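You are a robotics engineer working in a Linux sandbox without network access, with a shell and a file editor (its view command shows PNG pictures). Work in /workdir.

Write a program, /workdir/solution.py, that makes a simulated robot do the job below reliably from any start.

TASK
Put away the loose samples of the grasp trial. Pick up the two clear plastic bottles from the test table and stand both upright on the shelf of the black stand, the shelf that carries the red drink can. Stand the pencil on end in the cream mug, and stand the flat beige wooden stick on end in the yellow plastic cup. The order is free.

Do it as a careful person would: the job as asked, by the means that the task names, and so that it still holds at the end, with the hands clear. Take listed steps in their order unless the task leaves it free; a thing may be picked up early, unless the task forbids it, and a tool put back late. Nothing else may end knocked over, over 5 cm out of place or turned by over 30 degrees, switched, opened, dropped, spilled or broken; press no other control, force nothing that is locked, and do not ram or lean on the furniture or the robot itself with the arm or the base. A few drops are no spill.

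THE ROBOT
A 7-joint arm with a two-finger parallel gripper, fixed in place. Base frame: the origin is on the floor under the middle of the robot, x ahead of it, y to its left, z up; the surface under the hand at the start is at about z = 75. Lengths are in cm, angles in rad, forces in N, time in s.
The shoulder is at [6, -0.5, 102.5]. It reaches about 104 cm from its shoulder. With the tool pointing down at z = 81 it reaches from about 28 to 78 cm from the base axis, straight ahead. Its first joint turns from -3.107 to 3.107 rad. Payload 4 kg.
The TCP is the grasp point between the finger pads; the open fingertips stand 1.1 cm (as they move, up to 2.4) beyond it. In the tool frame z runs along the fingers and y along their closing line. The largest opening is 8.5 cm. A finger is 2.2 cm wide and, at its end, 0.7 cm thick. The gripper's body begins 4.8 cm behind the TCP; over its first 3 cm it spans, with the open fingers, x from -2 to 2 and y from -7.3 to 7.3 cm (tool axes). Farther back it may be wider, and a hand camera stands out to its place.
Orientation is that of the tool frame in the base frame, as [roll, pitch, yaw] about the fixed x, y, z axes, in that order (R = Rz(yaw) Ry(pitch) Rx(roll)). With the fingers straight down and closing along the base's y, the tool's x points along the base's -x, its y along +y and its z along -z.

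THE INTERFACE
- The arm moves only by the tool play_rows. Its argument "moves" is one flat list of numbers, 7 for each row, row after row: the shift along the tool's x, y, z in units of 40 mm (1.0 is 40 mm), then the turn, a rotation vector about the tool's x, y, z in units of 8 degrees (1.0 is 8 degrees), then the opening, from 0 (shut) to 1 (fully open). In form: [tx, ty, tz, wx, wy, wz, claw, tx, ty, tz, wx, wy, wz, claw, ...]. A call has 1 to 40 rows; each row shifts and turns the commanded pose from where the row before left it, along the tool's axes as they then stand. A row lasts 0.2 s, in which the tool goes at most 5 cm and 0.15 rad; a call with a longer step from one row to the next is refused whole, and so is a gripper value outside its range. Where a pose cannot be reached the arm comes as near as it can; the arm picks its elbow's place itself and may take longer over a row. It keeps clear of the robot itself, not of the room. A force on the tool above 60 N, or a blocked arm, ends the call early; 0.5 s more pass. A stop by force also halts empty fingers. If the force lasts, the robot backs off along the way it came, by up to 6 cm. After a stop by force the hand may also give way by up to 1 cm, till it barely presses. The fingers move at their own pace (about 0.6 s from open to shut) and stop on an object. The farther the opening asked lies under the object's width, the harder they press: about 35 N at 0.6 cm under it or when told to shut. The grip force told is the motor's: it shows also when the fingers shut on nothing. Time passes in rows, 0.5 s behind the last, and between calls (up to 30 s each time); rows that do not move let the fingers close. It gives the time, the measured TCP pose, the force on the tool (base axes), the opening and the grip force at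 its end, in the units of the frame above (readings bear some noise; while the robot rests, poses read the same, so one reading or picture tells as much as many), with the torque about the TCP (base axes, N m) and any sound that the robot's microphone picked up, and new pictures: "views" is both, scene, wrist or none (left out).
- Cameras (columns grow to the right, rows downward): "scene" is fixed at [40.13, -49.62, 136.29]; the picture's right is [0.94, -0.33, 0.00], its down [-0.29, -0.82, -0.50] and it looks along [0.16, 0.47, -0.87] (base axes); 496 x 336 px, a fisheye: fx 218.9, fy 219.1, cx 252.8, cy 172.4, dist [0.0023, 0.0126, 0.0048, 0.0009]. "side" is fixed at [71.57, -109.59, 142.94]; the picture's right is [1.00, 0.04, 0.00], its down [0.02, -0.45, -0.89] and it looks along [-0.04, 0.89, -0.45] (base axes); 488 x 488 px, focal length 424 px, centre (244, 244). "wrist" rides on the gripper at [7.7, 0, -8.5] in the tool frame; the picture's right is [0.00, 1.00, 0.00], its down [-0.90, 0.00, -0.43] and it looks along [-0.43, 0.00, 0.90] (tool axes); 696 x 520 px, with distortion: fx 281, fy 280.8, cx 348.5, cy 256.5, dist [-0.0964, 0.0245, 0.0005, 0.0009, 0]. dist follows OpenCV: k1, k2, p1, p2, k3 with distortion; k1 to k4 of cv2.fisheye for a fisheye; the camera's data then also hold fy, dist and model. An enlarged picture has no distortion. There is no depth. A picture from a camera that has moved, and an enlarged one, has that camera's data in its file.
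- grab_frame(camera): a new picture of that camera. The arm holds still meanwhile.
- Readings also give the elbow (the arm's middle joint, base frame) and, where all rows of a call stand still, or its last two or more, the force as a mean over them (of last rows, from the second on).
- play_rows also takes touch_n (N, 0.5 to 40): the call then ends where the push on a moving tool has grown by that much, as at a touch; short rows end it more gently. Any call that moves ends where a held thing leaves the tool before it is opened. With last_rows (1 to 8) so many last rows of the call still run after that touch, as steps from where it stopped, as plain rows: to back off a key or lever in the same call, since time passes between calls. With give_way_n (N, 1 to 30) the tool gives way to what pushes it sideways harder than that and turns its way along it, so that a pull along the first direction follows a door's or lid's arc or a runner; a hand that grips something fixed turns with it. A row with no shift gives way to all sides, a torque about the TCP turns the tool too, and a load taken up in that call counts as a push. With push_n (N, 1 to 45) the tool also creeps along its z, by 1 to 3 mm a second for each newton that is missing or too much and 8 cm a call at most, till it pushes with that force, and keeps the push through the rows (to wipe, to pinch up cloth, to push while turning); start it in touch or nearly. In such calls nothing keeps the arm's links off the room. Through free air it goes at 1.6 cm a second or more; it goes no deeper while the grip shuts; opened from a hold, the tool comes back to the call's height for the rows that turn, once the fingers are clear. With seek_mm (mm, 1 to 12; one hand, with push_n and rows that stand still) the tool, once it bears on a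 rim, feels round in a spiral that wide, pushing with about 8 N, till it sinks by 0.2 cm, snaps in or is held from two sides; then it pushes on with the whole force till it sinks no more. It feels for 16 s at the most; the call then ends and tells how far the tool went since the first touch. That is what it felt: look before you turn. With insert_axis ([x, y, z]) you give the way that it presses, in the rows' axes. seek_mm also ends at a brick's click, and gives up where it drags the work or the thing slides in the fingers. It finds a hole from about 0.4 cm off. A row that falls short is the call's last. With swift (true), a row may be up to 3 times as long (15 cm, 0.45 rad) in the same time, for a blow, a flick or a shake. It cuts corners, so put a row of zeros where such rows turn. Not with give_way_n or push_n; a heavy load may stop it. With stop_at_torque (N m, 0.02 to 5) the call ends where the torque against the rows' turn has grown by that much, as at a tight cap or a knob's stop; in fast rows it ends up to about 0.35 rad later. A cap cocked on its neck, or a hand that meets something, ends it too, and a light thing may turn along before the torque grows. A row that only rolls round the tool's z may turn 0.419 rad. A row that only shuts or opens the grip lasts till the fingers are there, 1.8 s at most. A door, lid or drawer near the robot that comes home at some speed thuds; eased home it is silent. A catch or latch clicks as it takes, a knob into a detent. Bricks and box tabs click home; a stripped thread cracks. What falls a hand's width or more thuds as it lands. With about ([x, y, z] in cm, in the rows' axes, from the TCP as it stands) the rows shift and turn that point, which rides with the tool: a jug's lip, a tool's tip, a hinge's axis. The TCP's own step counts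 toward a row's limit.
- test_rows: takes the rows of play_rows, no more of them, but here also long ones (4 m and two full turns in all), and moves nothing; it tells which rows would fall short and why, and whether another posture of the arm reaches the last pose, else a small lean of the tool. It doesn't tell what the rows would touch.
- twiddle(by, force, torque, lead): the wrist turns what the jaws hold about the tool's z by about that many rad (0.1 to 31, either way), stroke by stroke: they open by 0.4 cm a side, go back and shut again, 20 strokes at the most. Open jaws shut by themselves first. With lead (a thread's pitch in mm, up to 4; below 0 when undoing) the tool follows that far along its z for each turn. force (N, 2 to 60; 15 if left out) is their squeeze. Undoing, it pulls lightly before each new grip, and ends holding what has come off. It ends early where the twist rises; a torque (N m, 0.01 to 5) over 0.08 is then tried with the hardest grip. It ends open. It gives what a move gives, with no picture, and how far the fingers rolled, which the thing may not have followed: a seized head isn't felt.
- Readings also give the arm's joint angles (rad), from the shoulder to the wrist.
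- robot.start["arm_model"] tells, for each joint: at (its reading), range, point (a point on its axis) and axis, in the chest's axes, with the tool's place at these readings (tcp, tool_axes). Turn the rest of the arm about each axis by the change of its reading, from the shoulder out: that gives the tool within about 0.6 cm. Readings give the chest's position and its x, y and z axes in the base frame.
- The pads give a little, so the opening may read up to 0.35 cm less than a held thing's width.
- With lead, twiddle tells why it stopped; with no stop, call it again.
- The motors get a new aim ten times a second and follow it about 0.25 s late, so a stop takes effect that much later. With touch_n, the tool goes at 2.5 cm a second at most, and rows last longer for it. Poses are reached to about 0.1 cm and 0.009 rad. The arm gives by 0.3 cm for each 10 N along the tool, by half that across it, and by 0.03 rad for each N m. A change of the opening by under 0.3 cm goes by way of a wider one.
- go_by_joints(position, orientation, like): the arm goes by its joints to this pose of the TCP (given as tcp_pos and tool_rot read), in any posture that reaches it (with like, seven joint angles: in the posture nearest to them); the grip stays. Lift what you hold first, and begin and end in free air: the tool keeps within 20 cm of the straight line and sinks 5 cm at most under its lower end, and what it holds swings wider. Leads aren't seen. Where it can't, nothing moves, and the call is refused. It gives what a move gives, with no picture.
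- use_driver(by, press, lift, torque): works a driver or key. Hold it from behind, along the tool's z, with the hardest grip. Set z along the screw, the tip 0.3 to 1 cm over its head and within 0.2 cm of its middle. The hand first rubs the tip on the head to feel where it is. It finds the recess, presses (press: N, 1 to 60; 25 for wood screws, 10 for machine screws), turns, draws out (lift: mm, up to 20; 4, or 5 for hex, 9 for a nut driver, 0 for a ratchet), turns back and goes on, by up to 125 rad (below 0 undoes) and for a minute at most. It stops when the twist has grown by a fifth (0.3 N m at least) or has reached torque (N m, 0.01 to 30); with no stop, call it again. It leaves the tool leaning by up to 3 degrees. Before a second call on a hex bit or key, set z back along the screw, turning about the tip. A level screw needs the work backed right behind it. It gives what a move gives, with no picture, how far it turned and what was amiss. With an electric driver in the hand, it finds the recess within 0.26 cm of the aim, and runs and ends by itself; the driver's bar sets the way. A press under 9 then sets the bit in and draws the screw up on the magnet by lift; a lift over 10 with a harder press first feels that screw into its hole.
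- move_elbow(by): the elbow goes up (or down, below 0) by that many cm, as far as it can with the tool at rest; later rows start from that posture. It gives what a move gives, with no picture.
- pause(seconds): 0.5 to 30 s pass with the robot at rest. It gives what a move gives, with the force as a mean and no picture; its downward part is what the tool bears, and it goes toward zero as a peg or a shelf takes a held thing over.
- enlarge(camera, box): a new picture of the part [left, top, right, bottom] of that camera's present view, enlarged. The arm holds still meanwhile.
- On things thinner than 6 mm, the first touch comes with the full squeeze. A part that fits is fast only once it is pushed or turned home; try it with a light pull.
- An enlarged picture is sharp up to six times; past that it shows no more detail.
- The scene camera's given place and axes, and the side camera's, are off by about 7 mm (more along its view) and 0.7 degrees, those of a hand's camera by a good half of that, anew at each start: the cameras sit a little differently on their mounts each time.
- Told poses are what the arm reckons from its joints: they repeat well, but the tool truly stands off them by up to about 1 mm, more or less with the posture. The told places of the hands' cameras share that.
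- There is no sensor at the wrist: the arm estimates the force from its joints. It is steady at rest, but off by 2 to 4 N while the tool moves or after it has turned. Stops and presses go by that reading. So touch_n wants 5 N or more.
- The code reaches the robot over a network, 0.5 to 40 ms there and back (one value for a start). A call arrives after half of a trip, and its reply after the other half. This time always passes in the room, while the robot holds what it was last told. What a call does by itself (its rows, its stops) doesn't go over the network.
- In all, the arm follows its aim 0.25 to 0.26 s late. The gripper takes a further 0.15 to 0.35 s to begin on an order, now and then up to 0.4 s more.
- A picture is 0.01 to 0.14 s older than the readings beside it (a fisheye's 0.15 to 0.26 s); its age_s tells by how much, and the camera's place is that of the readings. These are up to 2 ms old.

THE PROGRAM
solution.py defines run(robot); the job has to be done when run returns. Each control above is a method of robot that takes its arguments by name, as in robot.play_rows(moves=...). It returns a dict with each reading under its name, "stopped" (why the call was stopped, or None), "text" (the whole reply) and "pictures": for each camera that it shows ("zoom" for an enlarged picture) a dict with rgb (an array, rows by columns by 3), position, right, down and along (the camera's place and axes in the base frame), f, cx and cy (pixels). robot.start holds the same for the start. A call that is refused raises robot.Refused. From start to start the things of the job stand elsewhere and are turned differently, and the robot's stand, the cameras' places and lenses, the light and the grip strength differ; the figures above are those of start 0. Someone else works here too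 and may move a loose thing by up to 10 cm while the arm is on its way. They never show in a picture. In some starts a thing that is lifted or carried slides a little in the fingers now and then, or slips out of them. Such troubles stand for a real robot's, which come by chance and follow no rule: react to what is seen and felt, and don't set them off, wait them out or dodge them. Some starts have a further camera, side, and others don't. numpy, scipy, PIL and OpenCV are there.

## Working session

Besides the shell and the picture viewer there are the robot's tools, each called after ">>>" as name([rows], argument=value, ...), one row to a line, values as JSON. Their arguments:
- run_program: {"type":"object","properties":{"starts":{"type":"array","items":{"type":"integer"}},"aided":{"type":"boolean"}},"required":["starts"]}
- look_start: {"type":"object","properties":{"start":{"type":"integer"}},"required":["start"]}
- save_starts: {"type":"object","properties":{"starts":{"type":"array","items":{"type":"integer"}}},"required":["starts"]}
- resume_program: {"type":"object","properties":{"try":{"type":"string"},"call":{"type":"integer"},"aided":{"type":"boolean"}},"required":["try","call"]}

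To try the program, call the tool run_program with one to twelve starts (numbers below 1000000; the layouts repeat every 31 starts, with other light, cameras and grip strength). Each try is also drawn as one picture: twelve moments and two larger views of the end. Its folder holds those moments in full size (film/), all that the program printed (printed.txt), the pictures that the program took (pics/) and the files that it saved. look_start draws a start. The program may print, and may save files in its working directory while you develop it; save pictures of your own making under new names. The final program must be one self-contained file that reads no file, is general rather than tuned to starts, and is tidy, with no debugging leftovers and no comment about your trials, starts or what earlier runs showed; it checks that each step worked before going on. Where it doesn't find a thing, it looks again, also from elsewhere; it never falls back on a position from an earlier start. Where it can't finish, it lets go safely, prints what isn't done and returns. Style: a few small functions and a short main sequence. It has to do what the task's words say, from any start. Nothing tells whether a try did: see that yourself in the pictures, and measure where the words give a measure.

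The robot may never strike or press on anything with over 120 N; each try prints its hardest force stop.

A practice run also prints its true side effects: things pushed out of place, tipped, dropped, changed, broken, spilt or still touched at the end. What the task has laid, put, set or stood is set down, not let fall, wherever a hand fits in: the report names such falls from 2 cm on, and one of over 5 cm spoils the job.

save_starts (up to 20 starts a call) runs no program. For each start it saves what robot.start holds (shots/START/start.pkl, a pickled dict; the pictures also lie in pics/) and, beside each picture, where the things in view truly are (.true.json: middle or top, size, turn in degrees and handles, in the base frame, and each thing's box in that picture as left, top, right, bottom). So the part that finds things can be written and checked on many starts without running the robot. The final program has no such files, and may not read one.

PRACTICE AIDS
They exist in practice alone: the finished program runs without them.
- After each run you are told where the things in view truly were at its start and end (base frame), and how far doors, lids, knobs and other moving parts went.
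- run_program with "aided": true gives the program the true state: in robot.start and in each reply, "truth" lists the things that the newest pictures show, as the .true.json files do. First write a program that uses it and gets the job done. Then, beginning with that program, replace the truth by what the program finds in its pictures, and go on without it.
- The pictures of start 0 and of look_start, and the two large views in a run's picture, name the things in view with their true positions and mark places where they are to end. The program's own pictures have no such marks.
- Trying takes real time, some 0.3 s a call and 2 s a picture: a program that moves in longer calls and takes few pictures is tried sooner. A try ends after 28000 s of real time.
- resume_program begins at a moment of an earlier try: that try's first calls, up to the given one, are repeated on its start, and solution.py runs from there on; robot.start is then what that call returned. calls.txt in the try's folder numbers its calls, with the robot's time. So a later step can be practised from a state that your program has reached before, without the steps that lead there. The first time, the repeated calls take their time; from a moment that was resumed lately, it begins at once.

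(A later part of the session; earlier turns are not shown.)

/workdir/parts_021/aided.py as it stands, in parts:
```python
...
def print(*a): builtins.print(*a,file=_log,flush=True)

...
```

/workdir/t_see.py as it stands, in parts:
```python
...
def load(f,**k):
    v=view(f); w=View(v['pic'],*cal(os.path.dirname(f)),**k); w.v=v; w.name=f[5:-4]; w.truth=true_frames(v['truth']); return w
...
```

>>> run_program(starts=[112,113,114,115,116,117,118,119,120,121,122,123])

```text
start 112: the program ran to its end; ended at 414 s after 209 calls; force stops 0; side effects: none; picture: runs/022_start112/film.png
truly, at the start (base frame, cm): water bottle middle [74.4, -39.9, 78.1], turned -121.0 degrees; black stand shelf top [101.8, 9.8, 100.6], turned -90.0 degrees; water bottle middle [88.1, -24.7, 78.1], turned -21.0 degrees; pencil middle [31.1, 9.7, 75.5], turned 114.0 degrees; mug middle [32.5, 33.8, 79.7], turned 168.0 degrees; black stand middle [101.7, 7.5, 95.7], turned -90.0 degrees; wooden spacer middle [39.6, -19.8, 75.9], turned 80.0 degrees; plastic cup middle [56.6, 5.5, 80.0], turned -135.0 degrees
truly, at the end (base frame, cm): water bottle middle [100.1, 0.0, 110.7], turned 135.0 degrees; black stand shelf top [101.8, 9.8, 100.6], turned -90.0 degrees; water bottle middle [86.1, 0.0, 110.7], turned 66.0 degrees; pencil middle [34.1, 34.9, 82.3], turned 104.0 degrees; mug middle [32.5, 33.8, 79.7], turned 168.0 degrees; black stand middle [101.7, 7.5, 95.7], turned -90.0 degrees; wooden spacer middle [56.6, 5.6, 82.7], turned -90.0 degrees; plastic cup middle [56.6, 5.5, 80.0], turned -135.0 degrees
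truly, parts that move: turntable run button slides from 0 (shut) to 2 (open) mm: -0 at the start, -0 to -0 on the way, -0 at the end
Setback with the pencil: it slipped out of the fingers.
All samples are put away.

start 113: the program ran to its end; ended at 375 s after 182 calls; force stops 0; side effects: none; picture: runs/022_start113/film.png
truly, at the start (base frame, cm): water bottle middle [69.4, -34.9, 78.1], turned -121.0 degrees; black stand shelf top [96.8, 14.8, 100.6], turned -90.0 degrees; water bottle middle [83.1, -19.7, 78.1], turned -21.0 degrees; pencil middle [30.7, 1.3, 75.5], turned -168.0 degrees; mug middle [43.6, 42.2, 79.7], turned -178.0 degrees; black stand middle [96.7, 12.5, 95.7], turned -90.0 degrees; wooden spacer middle [40.2, -19.0, 75.9], turned 123.0 degrees; plastic cup middle [62.6, 9.0, 80.0], turned -179.0 degrees
truly, at the end (base frame, cm): water bottle middle [94.9, 4.4, 110.7], turned 145.0 degrees; black stand shelf top [96.8, 14.8, 100.6], turned -90.0 degrees; water bottle middle [80.8, 4.7, 110.7], turned 90.0 degrees; pencil middle [44.8, 43.6, 82.2], turned -80.0 degrees; mug middle [43.6, 42.2, 79.7], turned -178.0 degrees; black stand middle [96.7, 12.5, 95.7], turned -90.0 degrees; wooden spacer middle [62.4, 8.7, 82.7], turned -126.0 degrees; plastic cup middle [62.6, 9.0, 80.0], turned -179.0 degrees
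truly, parts that move: turntable run button slides from 0 (shut) to 2 (open) mm: -0 at the start, -0 to -0 on the way, -0 at the end
All samples are put away.

start 114: the program ran to its end; ended at 1031 s after 497 calls; force stops 0; side effects: none; picture: runs/022_start114/film.png
truly, at the start (base frame, cm): water bottle middle [69.4, -34.9, 78.1], turned -121.0 degrees; black stand shelf top [96.8, 14.8, 100.6], turned -90.0 degrees; water bottle middle [83.1, -19.7, 78.1], turned -21.0 degrees; pencil middle [28.1, 15.2, 75.5], turned -76.0 degrees; mug middle [42.9, 18.2, 79.7], turned -102.0 degrees; black stand middle [96.7, 12.5, 95.7], turned -90.0 degrees; wooden spacer middle [31.0, -13.4, 75.9], turned -87.0 degrees; plastic cup middle [55.0, 7.9, 80.0], turned -26.0 degrees
truly, at the end (base frame, cm): water bottle middle [95.4, 4.3, 110.7], turned 144.0 degrees; black stand shelf top [96.8, 14.8, 100.6], turned -90.0 degrees; water bottle middle [81.3, 4.5, 110.7], turned 89.0 degrees; pencil middle [45.4, 18.5, 83.2], turned -38.0 degrees; mug middle [42.9, 18.2, 79.7], turned -102.0 degrees; black stand middle [96.7, 12.5, 95.7], turned -90.0 degrees; wooden spacer middle [55.1, 7.6, 82.7], turned -28.0 degrees; plastic cup middle [55.0, 7.9, 80.0], turned -26.0 degrees
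truly, parts that move: remote power button slides from 0 (shut) to 1 (open) mm: -0 at the start, -0 to -0 on the way, -0 at the end; rail carriage slides from 0 (shut) to 90 (open) mm: 0 at the start, 0 to 0 on the way, 0 at the end
Setback with the pencil: the fingers did not shut on it.
Setback with the pencil: it does not sit well in the fingers.
Setback with the stick: the arm stopped on its way: the held thing left the tool; the commanded pose is now the measured one.
Setback with the stick: it does not sit well in the fingers.
Setback with the stick: it is not where it was seen.
Setback with the stick: it is not where it was seen.
Setback with the stick: the arm stopped on its way: the held thing left the tool; the commanded pose is now the measured one.
Setback with the stick: it slipped out of the fingers.
Setback with the stick: it slipped out of the fingers.
Setback with the stick: it does not sit well in the fingers.
All samples are put away.

start 115: the program ran to its end; ended at 436 s after 208 calls; force stops 0; side effects: none; picture: runs/022_start115/film.png
truly, at the start (base frame, cm): water bottle middle [69.4, -34.9, 78.1], turned -121.0 degrees; black stand shelf top [96.8, 14.8, 100.6], turned -90.0 degrees; water bottle middle [83.1, -19.7, 78.1], turned -21.0 degrees; pencil middle [31.0, -16.5, 75.5], turned 161.0 degrees; mug middle [39.2, 17.7, 79.7], turned 172.0 degrees; black stand middle [96.7, 12.5, 95.7], turned -90.0 degrees; wooden spacer middle [39.5, -8.6, 75.9], turned -6.0 degrees; plastic cup middle [58.6, 9.8, 80.0], turned -101.0 degrees
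truly, at the end (base frame, cm): water bottle middle [81.1, 4.7, 110.7], turned 170.0 degrees; black stand shelf top [96.8, 14.8, 100.6], turned -90.0 degrees; water bottle middle [95.0, 5.0, 110.7], turned 70.0 degrees; pencil middle [40.3, 18.7, 82.2], turned -62.0 degrees; mug middle [39.2, 17.7, 79.7], turned 172.0 degrees; black stand middle [96.7, 12.5, 95.7], turned -90.0 degrees; wooden spacer middle [58.6, 10.1, 82.7], turned -121.0 degrees; plastic cup middle [58.6, 9.8, 80.0], turned -101.0 degrees
Setback with the bottle: it slipped out of the fingers.
All samples are put away.

start 116: the program ran to its end; ended at 382 s after 182 calls; force stops 0; side effects: none; picture: runs/022_start116/film.png
truly, at the start (base frame, cm): water bottle middle [69.4, -54.9, 78.1], turned -121.0 degrees; black stand shelf top [96.7, -5.2, 100.6], turned -90.0 degrees; water bottle middle [83.1, -39.7, 78.1], turned -21.0 degrees; pencil middle [21.5, -16.0, 75.5], turned -100.0 degrees; mug middle [50.3, 18.2, 79.7], turned 42.0 degrees; black stand middle [96.7, -7.5, 95.7], turned -90.0 degrees; wooden spacer middle [32.2, -26.8, 75.9], turned 16.0 degrees; plastic cup middle [61.0, -12.5, 80.0], turned -87.0 degrees
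truly, at the end (base frame, cm): water bottle middle [97.2, -15.0, 110.7], turned 115.0 degrees; black stand shelf top [96.7, -5.2, 100.6], turned -90.0 degrees; water bottle middle [80.9, -15.0, 110.7], turned 60.0 degrees; pencil middle [49.2, 19.5, 83.2], turned 88.0 degrees; mug middle [50.3, 18.2, 79.7], turned 42.0 degrees; black stand middle [96.7, -7.5, 95.7], turned -90.0 degrees; wooden spacer middle [61.0, -12.7, 82.7], turned -87.0 degrees; plastic cup middle [61.0, -12.5, 80.0], turned -87.0 degrees; bottle cap middle [80.9, -15.0, 120.6], turned 60.0 degrees
truly, parts that move: turntable run button slides from 0 (shut) to 2 (open) mm: -0 at the start, -0 to -0 on the way, -0 at the end
All samples are put away.

start 117: the program ran to its end; ended at 373 s after 184 calls; force stops 0; side effects: none; picture: runs/022_start117/film.png
truly, at the start (base frame, cm): water bottle middle [69.4, -34.9, 78.1], turned -121.0 degrees; black stand shelf top [96.8, 14.8, 100.6], turned -90.0 degrees; water bottle middle [83.1, -19.7, 78.1], turned -21.0 degrees; pencil middle [32.8, 9.2, 75.5], turned 10.0 degrees; mug middle [41.6, 36.2, 79.7], turned 89.0 degrees; black stand middle [96.7, 12.5, 95.7], turned -90.0 degrees; wooden spacer middle [30.0, -18.3, 75.9], turned 130.0 degrees; plastic cup middle [50.0, 10.6, 80.0], turned 163.0 degrees
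truly, at the end (base frame, cm): water bottle middle [95.2, 4.7, 110.7], turned 145.0 degrees; black stand shelf top [96.8, 14.8, 100.6], turned -90.0 degrees; water bottle middle [81.3, 4.5, 110.7], turned 91.0 degrees; pencil middle [43.0, 34.1, 82.3], turned -14.0 degrees; mug middle [41.6, 36.2, 79.7], turned 89.0 degrees; black stand middle [96.7, 12.5, 95.7], turned -90.0 degrees; wooden spacer middle [49.9, 10.6, 82.7], turned 14.0 degrees; plastic cup middle [50.0, 10.6, 80.0], turned 163.0 degrees
truly, parts that move: remote power button slides from 0 (shut) to 1 (open) mm: -0 at the start, -0 to -0 on the way, -0 at the end; turntable run button slides from 0 (shut) to 2 (open) mm: -0 at the start, -0 to -0 on the way, -0 at the end
All samples are put away.

start 118: the program ran to its end; ended at 425 s after 211 calls; force stops 0; side effects: none; picture: runs/022_start118/film.png
truly, at the start (base frame, cm): water bottle middle [69.4, -54.9, 78.1], turned -121.0 degrees; black stand shelf top [96.7, -5.2, 100.6], turned -90.0 degrees; water bottle middle [83.1, -39.7, 78.1], turned -21.0 degrees; pencil middle [28.0, -25.8, 75.5], turned 116.0 degrees; mug middle [47.7, -0.6, 79.7], turned -80.0 degrees; black stand middle [96.7, -7.5, 95.7], turned -90.0 degrees; wooden spacer middle [30.5, -61.9, 75.9], turned -114.0 degrees; plastic cup middle [59.7, -11.5, 80.0], turned -78.0 degrees
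truly, at the end (base frame, cm): water bottle middle [96.7, -15.4, 110.7], turned 115.0 degrees; black stand shelf top [96.7, -5.2, 100.6], turned -90.0 degrees; water bottle middle [80.8, -15.5, 110.7], turned 60.0 degrees; pencil middle [47.5, -0.2, 82.2], turned 98.0 degrees; mug middle [47.7, -0.6, 79.7], turned -80.0 degrees; black stand middle [96.7, -7.5, 95.7], turned -90.0 degrees; wooden spacer middle [60.0, -11.2, 82.7], turned -128.0 degrees; plastic cup middle [59.7, -11.5, 80.0], turned -78.0 degrees; bottle cap middle [80.8, -15.5, 120.6], turned 60.0 degrees
truly, parts that move: remote power button slides from 0 (shut) to 1 (open) mm: -0 at the start, -0 to -0 on the way, -0 at the end; remote dimmer button slides from 0 (shut) to 1 (open) mm: -0 at the start, -0 to -0 on the way, -0 at the end; rail carriage slides from 0 (shut) to 90 (open) mm: 0 at the start, 0 to 0 on the way, 0 at the end
Setback with the stick: the fingers did not shut on it.
All samples are put away.

start 119: the program ran to its end; ended at 380 s after 183 calls; force stops 0; side effects: none; picture: runs/022_start119/film.png
truly, at the start (base frame, cm): water bottle middle [69.4, -39.9, 78.1], turned -121.0 degrees; black stand shelf top [96.8, 9.8, 100.6], turned -90.0 degrees; water bottle middle [83.1, -24.7, 78.1], turned -21.0 degrees; pencil middle [45.5, 2.4, 75.5], turned 168.0 degrees; mug middle [37.8, 20.4, 79.7], turned 144.0 degrees; black stand middle [96.7, 7.5, 95.7], turned -90.0 degrees; wooden spacer middle [27.9, -34.1, 75.9], turned 53.0 degrees; plastic cup middle [61.4, 2.5, 80.0], turned 90.0 degrees
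truly, at the end (base frame, cm): water bottle middle [95.0, -0.2, 110.7], turned 145.0 degrees; black stand shelf top [96.8, 9.8, 100.6], turned -90.0 degrees; water bottle middle [81.1, 0.0, 110.7], turned 76.0 degrees; pencil middle [39.2, 20.8, 82.3], turned 96.0 degrees; mug middle [37.8, 20.4, 79.7], turned 144.0 degrees; black stand middle [96.7, 7.5, 95.7], turned -90.0 degrees; wooden spacer middle [61.6, 2.3, 82.7], turned 145.0 degrees; plastic cup middle [61.4, 2.5, 80.0], turned 90.0 degrees; bottle cap middle [81.1, 0.0, 120.6], turned 76.0 degrees
truly, parts that move: remote power button slides from 0 (shut) to 1 (open) mm: -0 at the start, -0 to -0 on the way, -0 at the end; remote dimmer button slides from 0 (shut) to 1 (open) mm: -0 at the start, -0 to -0 on the way, -0 at the end; rail carriage slides from 0 (shut) to 90 (open) mm: 0 at the start, 0 to 0 on the way, 0 at the end
All samples are put away.

start 120: the program ran to its end; ended at 367 s after 182 calls; force stops 0; side effects: none; picture: runs/022_start120/film.png
truly, at the start (base frame, cm): water bottle middle [69.4, -39.9, 78.1], turned -121.0 degrees; black stand shelf top [96.8, 9.8, 100.6], turned -90.0 degrees; water bottle middle [83.1, -24.7, 78.1], turned -21.0 degrees; pencil middle [37.0, 1.0, 75.5], turned 123.0 degrees; mug middle [48.4, 21.2, 79.7], turned 43.0 degrees; black stand middle [96.7, 7.5, 95.7], turned -90.0 degrees; wooden spacer middle [22.9, -23.0, 75.9], turned 78.0 degrees; plastic cup middle [50.6, 5.6, 80.0], turned -178.0 degrees
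truly, at the end (base frame, cm): water bottle middle [95.1, 0.2, 110.7], turned 145.0 degrees; black stand shelf top [96.8, 9.8, 100.6], turned -90.0 degrees; water bottle middle [81.3, -0.3, 110.7], turned 85.0 degrees; pencil middle [48.3, 19.3, 82.2], turned 148.0 degrees; mug middle [48.4, 21.2, 79.7], turned 43.0 degrees; black stand middle [96.7, 7.5, 95.7], turned -90.0 degrees; wooden spacer middle [50.7, 5.6, 82.7], turned 169.0 degrees; plastic cup middle [50.6, 5.6, 80.0], turned -178.0 degrees; bottle cap middle [81.3, -0.3, 120.6], turned 85.0 degrees
All samples are put away.

start 121: the program ran to its end; ended at 370 s after 180 calls; force stops 0; side effects: none; picture: runs/022_start121/film.png
truly, at the start (base frame, cm): water bottle middle [69.4, -34.9, 78.1], turned -121.0 degrees; black stand shelf top [96.8, 14.8, 100.6], turned -90.0 degrees; water bottle middle [83.1, -19.7, 78.1], turned -21.0 degrees; pencil middle [33.7, -7.9, 75.5], turned 64.0 degrees; mug middle [41.6, 27.3, 79.7], turned -159.0 degrees; black stand middle [96.7, 12.5, 95.7], turned -90.0 degrees; wooden spacer middle [43.8, -24.2, 75.9], turned -98.0 degrees; plastic cup middle [63.1, 7.8, 80.0], turned -173.0 degrees
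truly, at the end (base frame, cm): water bottle middle [94.8, 4.4, 110.7], turned 145.0 degrees; black stand shelf top [96.8, 14.8, 100.6], turned -90.0 degrees; water bottle middle [80.5, 4.6, 110.7], turned 90.0 degrees; pencil middle [43.2, 29.5, 82.3], turned 96.0 degrees; mug middle [41.6, 27.3, 79.7], turned -159.0 degrees; black stand middle [96.7, 12.5, 95.7], turned -90.0 degrees; wooden spacer middle [63.2, 7.6, 82.7], turned -79.0 degrees; plastic cup middle [63.1, 7.8, 80.0], turned -173.0 degrees
truly, parts that move: rail carriage slides from 0 (shut) to 90 (open) mm: 0 at the start, 0 to 0 on the way, 0 at the end
All samples are put away.

start 122: the program ran to its end; ended at 414 s after 208 calls; force stops 0; side effects: none; picture: runs/022_start122/film.png
truly, at the start (base frame, cm): water bottle middle [69.4, -54.9, 78.1], turned -121.0 degrees; black stand shelf top [96.7, -5.2, 100.6], turned -90.0 degrees; water bottle middle [83.1, -39.7, 78.1], turned -21.0 degrees; pencil middle [28.2, 2.4, 75.5], turned 132.0 degrees; mug middle [45.9, 9.3, 79.7], turned -116.0 degrees; black stand middle [96.7, -7.5, 95.7], turned -90.0 degrees; wooden spacer middle [33.1, -48.2, 75.9], turned -57.0 degrees; plastic cup middle [51.8, -11.2, 80.0], turned 131.0 degrees
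truly, at the end (base frame, cm): water bottle middle [96.9, -15.5, 110.7], turned 116.0 degrees; black stand shelf top [96.7, -5.2, 100.6], turned -90.0 degrees; water bottle middle [80.8, -15.2, 110.7], turned 60.0 degrees; pencil middle [47.3, 9.7, 82.2], turned 117.0 degrees; mug middle [45.9, 9.3, 79.7], turned -116.0 degrees; black stand middle [96.7, -7.5, 95.7], turned -90.0 degrees; wooden spacer middle [51.8, -11.2, 82.7], turned -56.0 degrees; plastic cup middle [51.8, -11.2, 80.0], turned 131.0 degrees; bottle cap middle [80.8, -15.2, 120.6], turned 60.0 degrees
truly, parts that move: remote power button slides from 0 (shut) to 1 (open) mm: -0 at the start, -0 to -0 on the way, -0 at the end; remote dimmer button slides from 0 (shut) to 1 (open) mm: -0 at the start, -0 to -0 on the way, -0 at the end; rail carriage slides from 0 (shut) to 90 (open) mm: 0 at the start, 0 to 0 on the way, 0 at the end
Setback with the stick: the fingers did not shut on it.
All samples are put away.

start 123: the program ran to its end; ended at 431 s after 208 calls; force stops 0; side effects: none; picture: runs/022_start123/film.png
truly, at the start (base frame, cm): water bottle middle [69.4, -54.9, 78.1], turned -121.0 degrees; black stand shelf top [96.7, -5.2, 100.6], turned -90.0 degrees; water bottle middle [83.1, -39.7, 78.1], turned -21.0 degrees; pencil middle [28.4, -20.4, 75.5], turned -77.0 degrees; mug middle [60.5, 8.5, 79.7], turned 65.0 degrees; black stand middle [96.7, -7.5, 95.7], turned -90.0 degrees; wooden spacer middle [34.3, -32.1, 75.9], turned 6.0 degrees; plastic cup middle [54.6, -10.3, 80.0], turned 48.0 degrees; wooden peg middle [56.7, 31.2, 78.5], turned -90.0 degrees
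truly, at the end (base frame, cm): water bottle middle [96.9, -14.6, 110.7], turned 116.0 degrees; black stand shelf top [96.7, -5.2, 100.6], turned -90.0 degrees; water bottle middle [80.5, -14.5, 110.7], turned 60.0 degrees; pencil middle [60.9, 5.9, 82.3], turned -44.0 degrees; mug middle [60.5, 8.5, 79.7], turned 65.0 degrees; black stand middle [96.7, -7.5, 95.7], turned -90.0 degrees; wooden spacer middle [54.5, -10.3, 82.7], turned -24.0 degrees; plastic cup middle [54.6, -10.3, 80.0], turned 48.0 degrees; bottle cap middle [80.5, -14.5, 120.6], turned 60.0 degrees
truly, parts that move: remote power button slides from 0 (shut) to 1 (open) mm: -0 at the start, -0 to -0 on the way, -0 at the end
Setback with the pencil: the fingers did not shut on it.
All samples are put away.
```

```bash
cd /workdir && cat > t_tmp.py <<'E'
import glob,json,cv2,numpy as np
fs=sorted(glob.glob('runs/022_start114/pics/*_wrist.png')); ims=[]
for k,f in enumerate(fs):
    j=json.load(open(f[:-3]+'json'))
    if j['position'][2]<112 and k>28:
        im=cv2.resize(cv2.imread(f)[:400,198:498],(150,200),interpolation=cv2.INTER_AREA); cv2.putText(im,f.split('/')[-1][:3],(2,195),0,.5,(0,0,255),1); ims.append(im)
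print(len(fs),len(ims),j.keys())
while len(ims)%10: ims.append(ims[0]*0)
cv2.imwrite('/tmp/a.png',np.vstack([np.hstack(ims[i:i+10]) for i in range(0,len(ims),10)]))
E
python3 t_tmp.py
```

```text
132 38 dict_keys(['position', 'right', 'down', 'along', 'f', 'cx', 'cy', 'fy', 'dist', 'model', 'age_s'])
```

View /tmp/a.png

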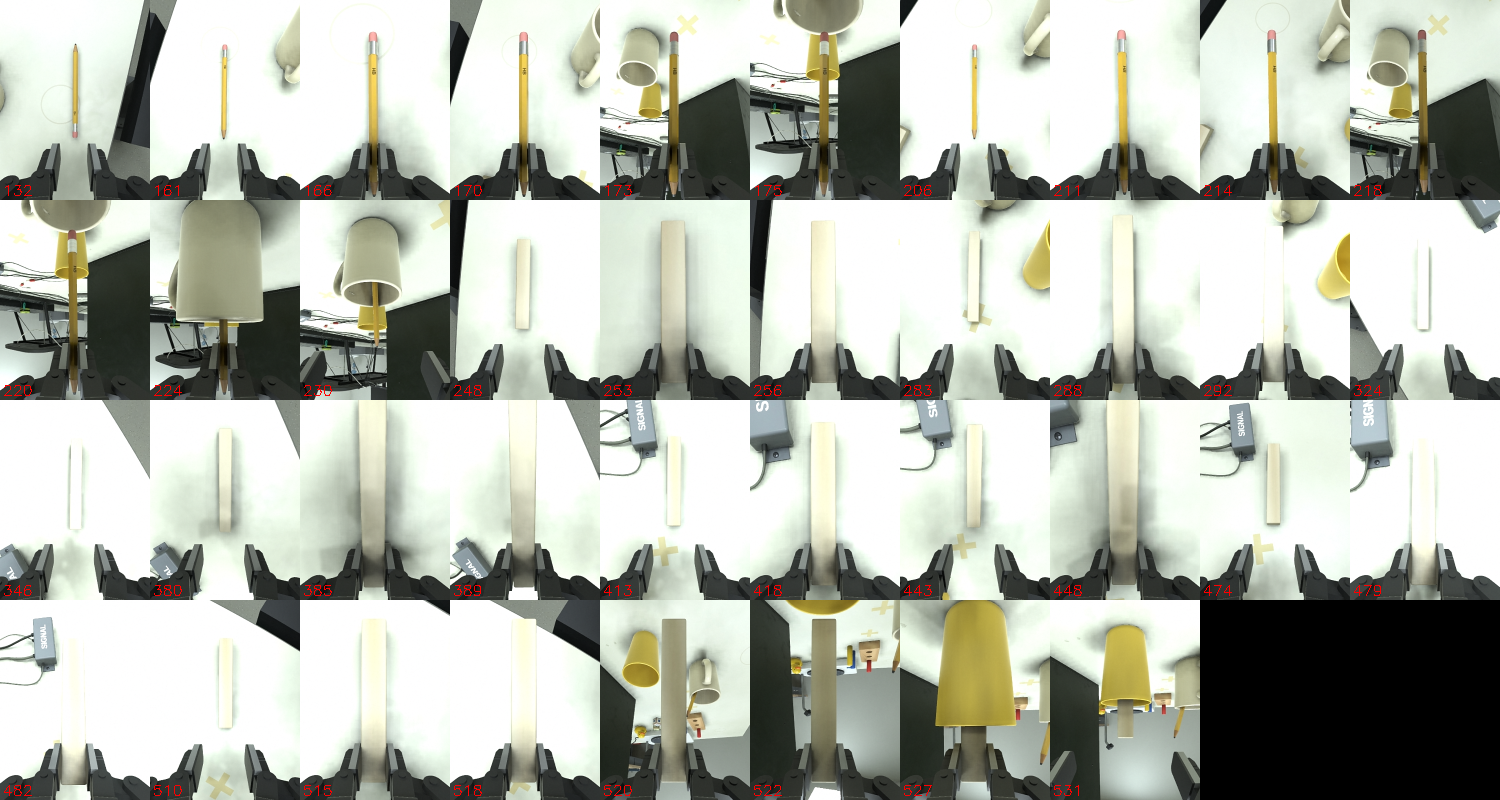

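>>> save_starts(starts=[200,201,202,203,204,205,206,207,208,209,210,211,212,213,214,215,216,217,218,114])

```text
shots/200: start.pkl, pics/000_scene.true.json, pics/000_wrist.true.json, pics/000_side.true.json
shots/201: start.pkl, pics/000_scene.true.json, pics/000_wrist.true.json, pics/000_side.true.json
shots/202: start.pkl, pics/000_scene.true.json, pics/000_wrist.true.json, pics/000_side.true.json
shots/203: start.pkl, pics/000_scene.true.json, pics/000_wrist.true.json, pics/000_side.true.json
shots/204: start.pkl, pics/000_scene.true.json, pics/000_wrist.true.json, pics/000_side.true.json
shots/205: start.pkl, pics/000_scene.true.json, pics/000_wrist.true.json, pics/000_side.true.json
shots/206: start.pkl, pics/000_scene.true.json, pics/000_wrist.true.json, pics/000_side.true.json
shots/207: start.pkl, pics/000_scene.true.json, pics/000_wrist.true.json, pics/000_side.true.json
shots/208: start.pkl, pics/000_scene.true.json, pics/000_wrist.true.json, pics/000_side.true.json
shots/209: start.pkl, pics/000_scene.true.json, pics/000_wrist.true.json, pics/000_side.true.json
shots/210: start.pkl, pics/000_scene.true.json, pics/000_wrist.true.json, pics/000_side.true.json
shots/211: start.pkl, pics/000_scene.true.json, pics/000_wrist.true.json, pics/000_side.true.json
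shots/212: start.pkl, pics/000_scene.true.json, pics/000_wrist.true.json, pics/000_side.true.json
shots/213: start.pkl, pics/000_scene.true.json, pics/000_wrist.true.json, pics/000_side.true.json
shots/214: start.pkl, pics/000_scene.true.json, pics/000_wrist.true.json, pics/000_side.true.json
shots/215: start.pkl, pics/000_scene.true.json, pics/000_wrist.true.json, pics/000_side.true.json
shots/216: start.pkl, pics/000_scene.true.json, pics/000_wrist.true.json, pics/000_side.true.json
shots/217: start.pkl, pics/000_scene.true.json, pics/000_wrist.true.json, pics/000_side.true.json
shots/218: start.pkl, pics/000_scene.true.json, pics/000_wrist.true.json, pics/000_side.true.json
shots/114: start.pkl, pics/000_scene.true.json, pics/000_wrist.true.json, pics/000_side.true.json
```

```bash
cd /workdir && cat > t_exp.py <<'E'
import glob,json,cv2,numpy as np
def m(f):
    im=cv2.imread(f)[:300]; g=im[...,1]; return (im.min(2)>=250).mean(),np.percentile(g,85)
R=[(np.mean([m(f) for f in sorted(glob.glob(d+'/pics/*_wrist.png'))[1:4]],0),d[5:]) for d in glob.glob('runs/01[356]_*')+glob.glob('runs/02[1-9]_*')]
R.sort(key=lambda r:-r[0][0]-r[0][1]/1e4); print(len(R),[(d,round(float(a[0]),2),int(a[1])) for a,d in R[:7]+R[-3:]])
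R=[(m(f),f.split('/')[1]) for f in glob.glob('shots/*/pics/*wrist.png')]
R.sort(key=lambda r:-r[0][0]-r[0][1]/1e4); print(len(R),[(d,round(float(a[0]),2),int(a[1])) for a,d in R[:12]+R[-6:]])
E
python3 t_exp.py
```

```text
58 [('022_start114', 0.37, 254), ('022_start115', 0.14, 246), ('013_start17', 0.1, 255), ('021_start106', 0.03, 239), ('021_start100', 0.03, 240), ('015_start23', 0.02, 239), ('022_start116', 0.0, 249), ('015_start12', 0.0, 169), ('013_start12', 0.0, 169), ('015_start26', 0.0, 161)]
60 [('17', 0.25, 255), ('114', 0.18, 255), ('210', 0.13, 255), ('30', 0.08, 254), ('218', 0.07, 255), ('32', 0.07, 255), ('37', 0.04, 255), ('0', 0.03, 251), ('203', 0.0, 244), ('39', 0.0, 247), ('35', 0.0, 247), ('206', 0.0, 246), ('214', 0.0, 191), ('217', 0.0, 190), ('20', 0.0, 188), ('4', 0.0, 185), ('12', 0.0, 174), ('26', 0.0, 164)]
```

```bash
cd /workdir && cmp solution.py solution_021.py && echo same && wc -l solution.py && grep -nE "open\(|pickle|truth|imwrite|\.save|debug|DEBUG" solution.py; ls runs | tail -30
```

```text
same
971 solution.py
017_start89
017_start92
018_start72
019_start89
020_start69
020_start90
021_start100
021_start101
021_start102
021_start103
021_start104
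021_start105
021_start106
021_start107
021_start108
021_start109
021_start110
021_start111
022_start112
022_start113
022_start114
022_start115
022_start116
022_start117
022_start118
022_start119
022_start120
022_start121
022_start122
022_start123
```

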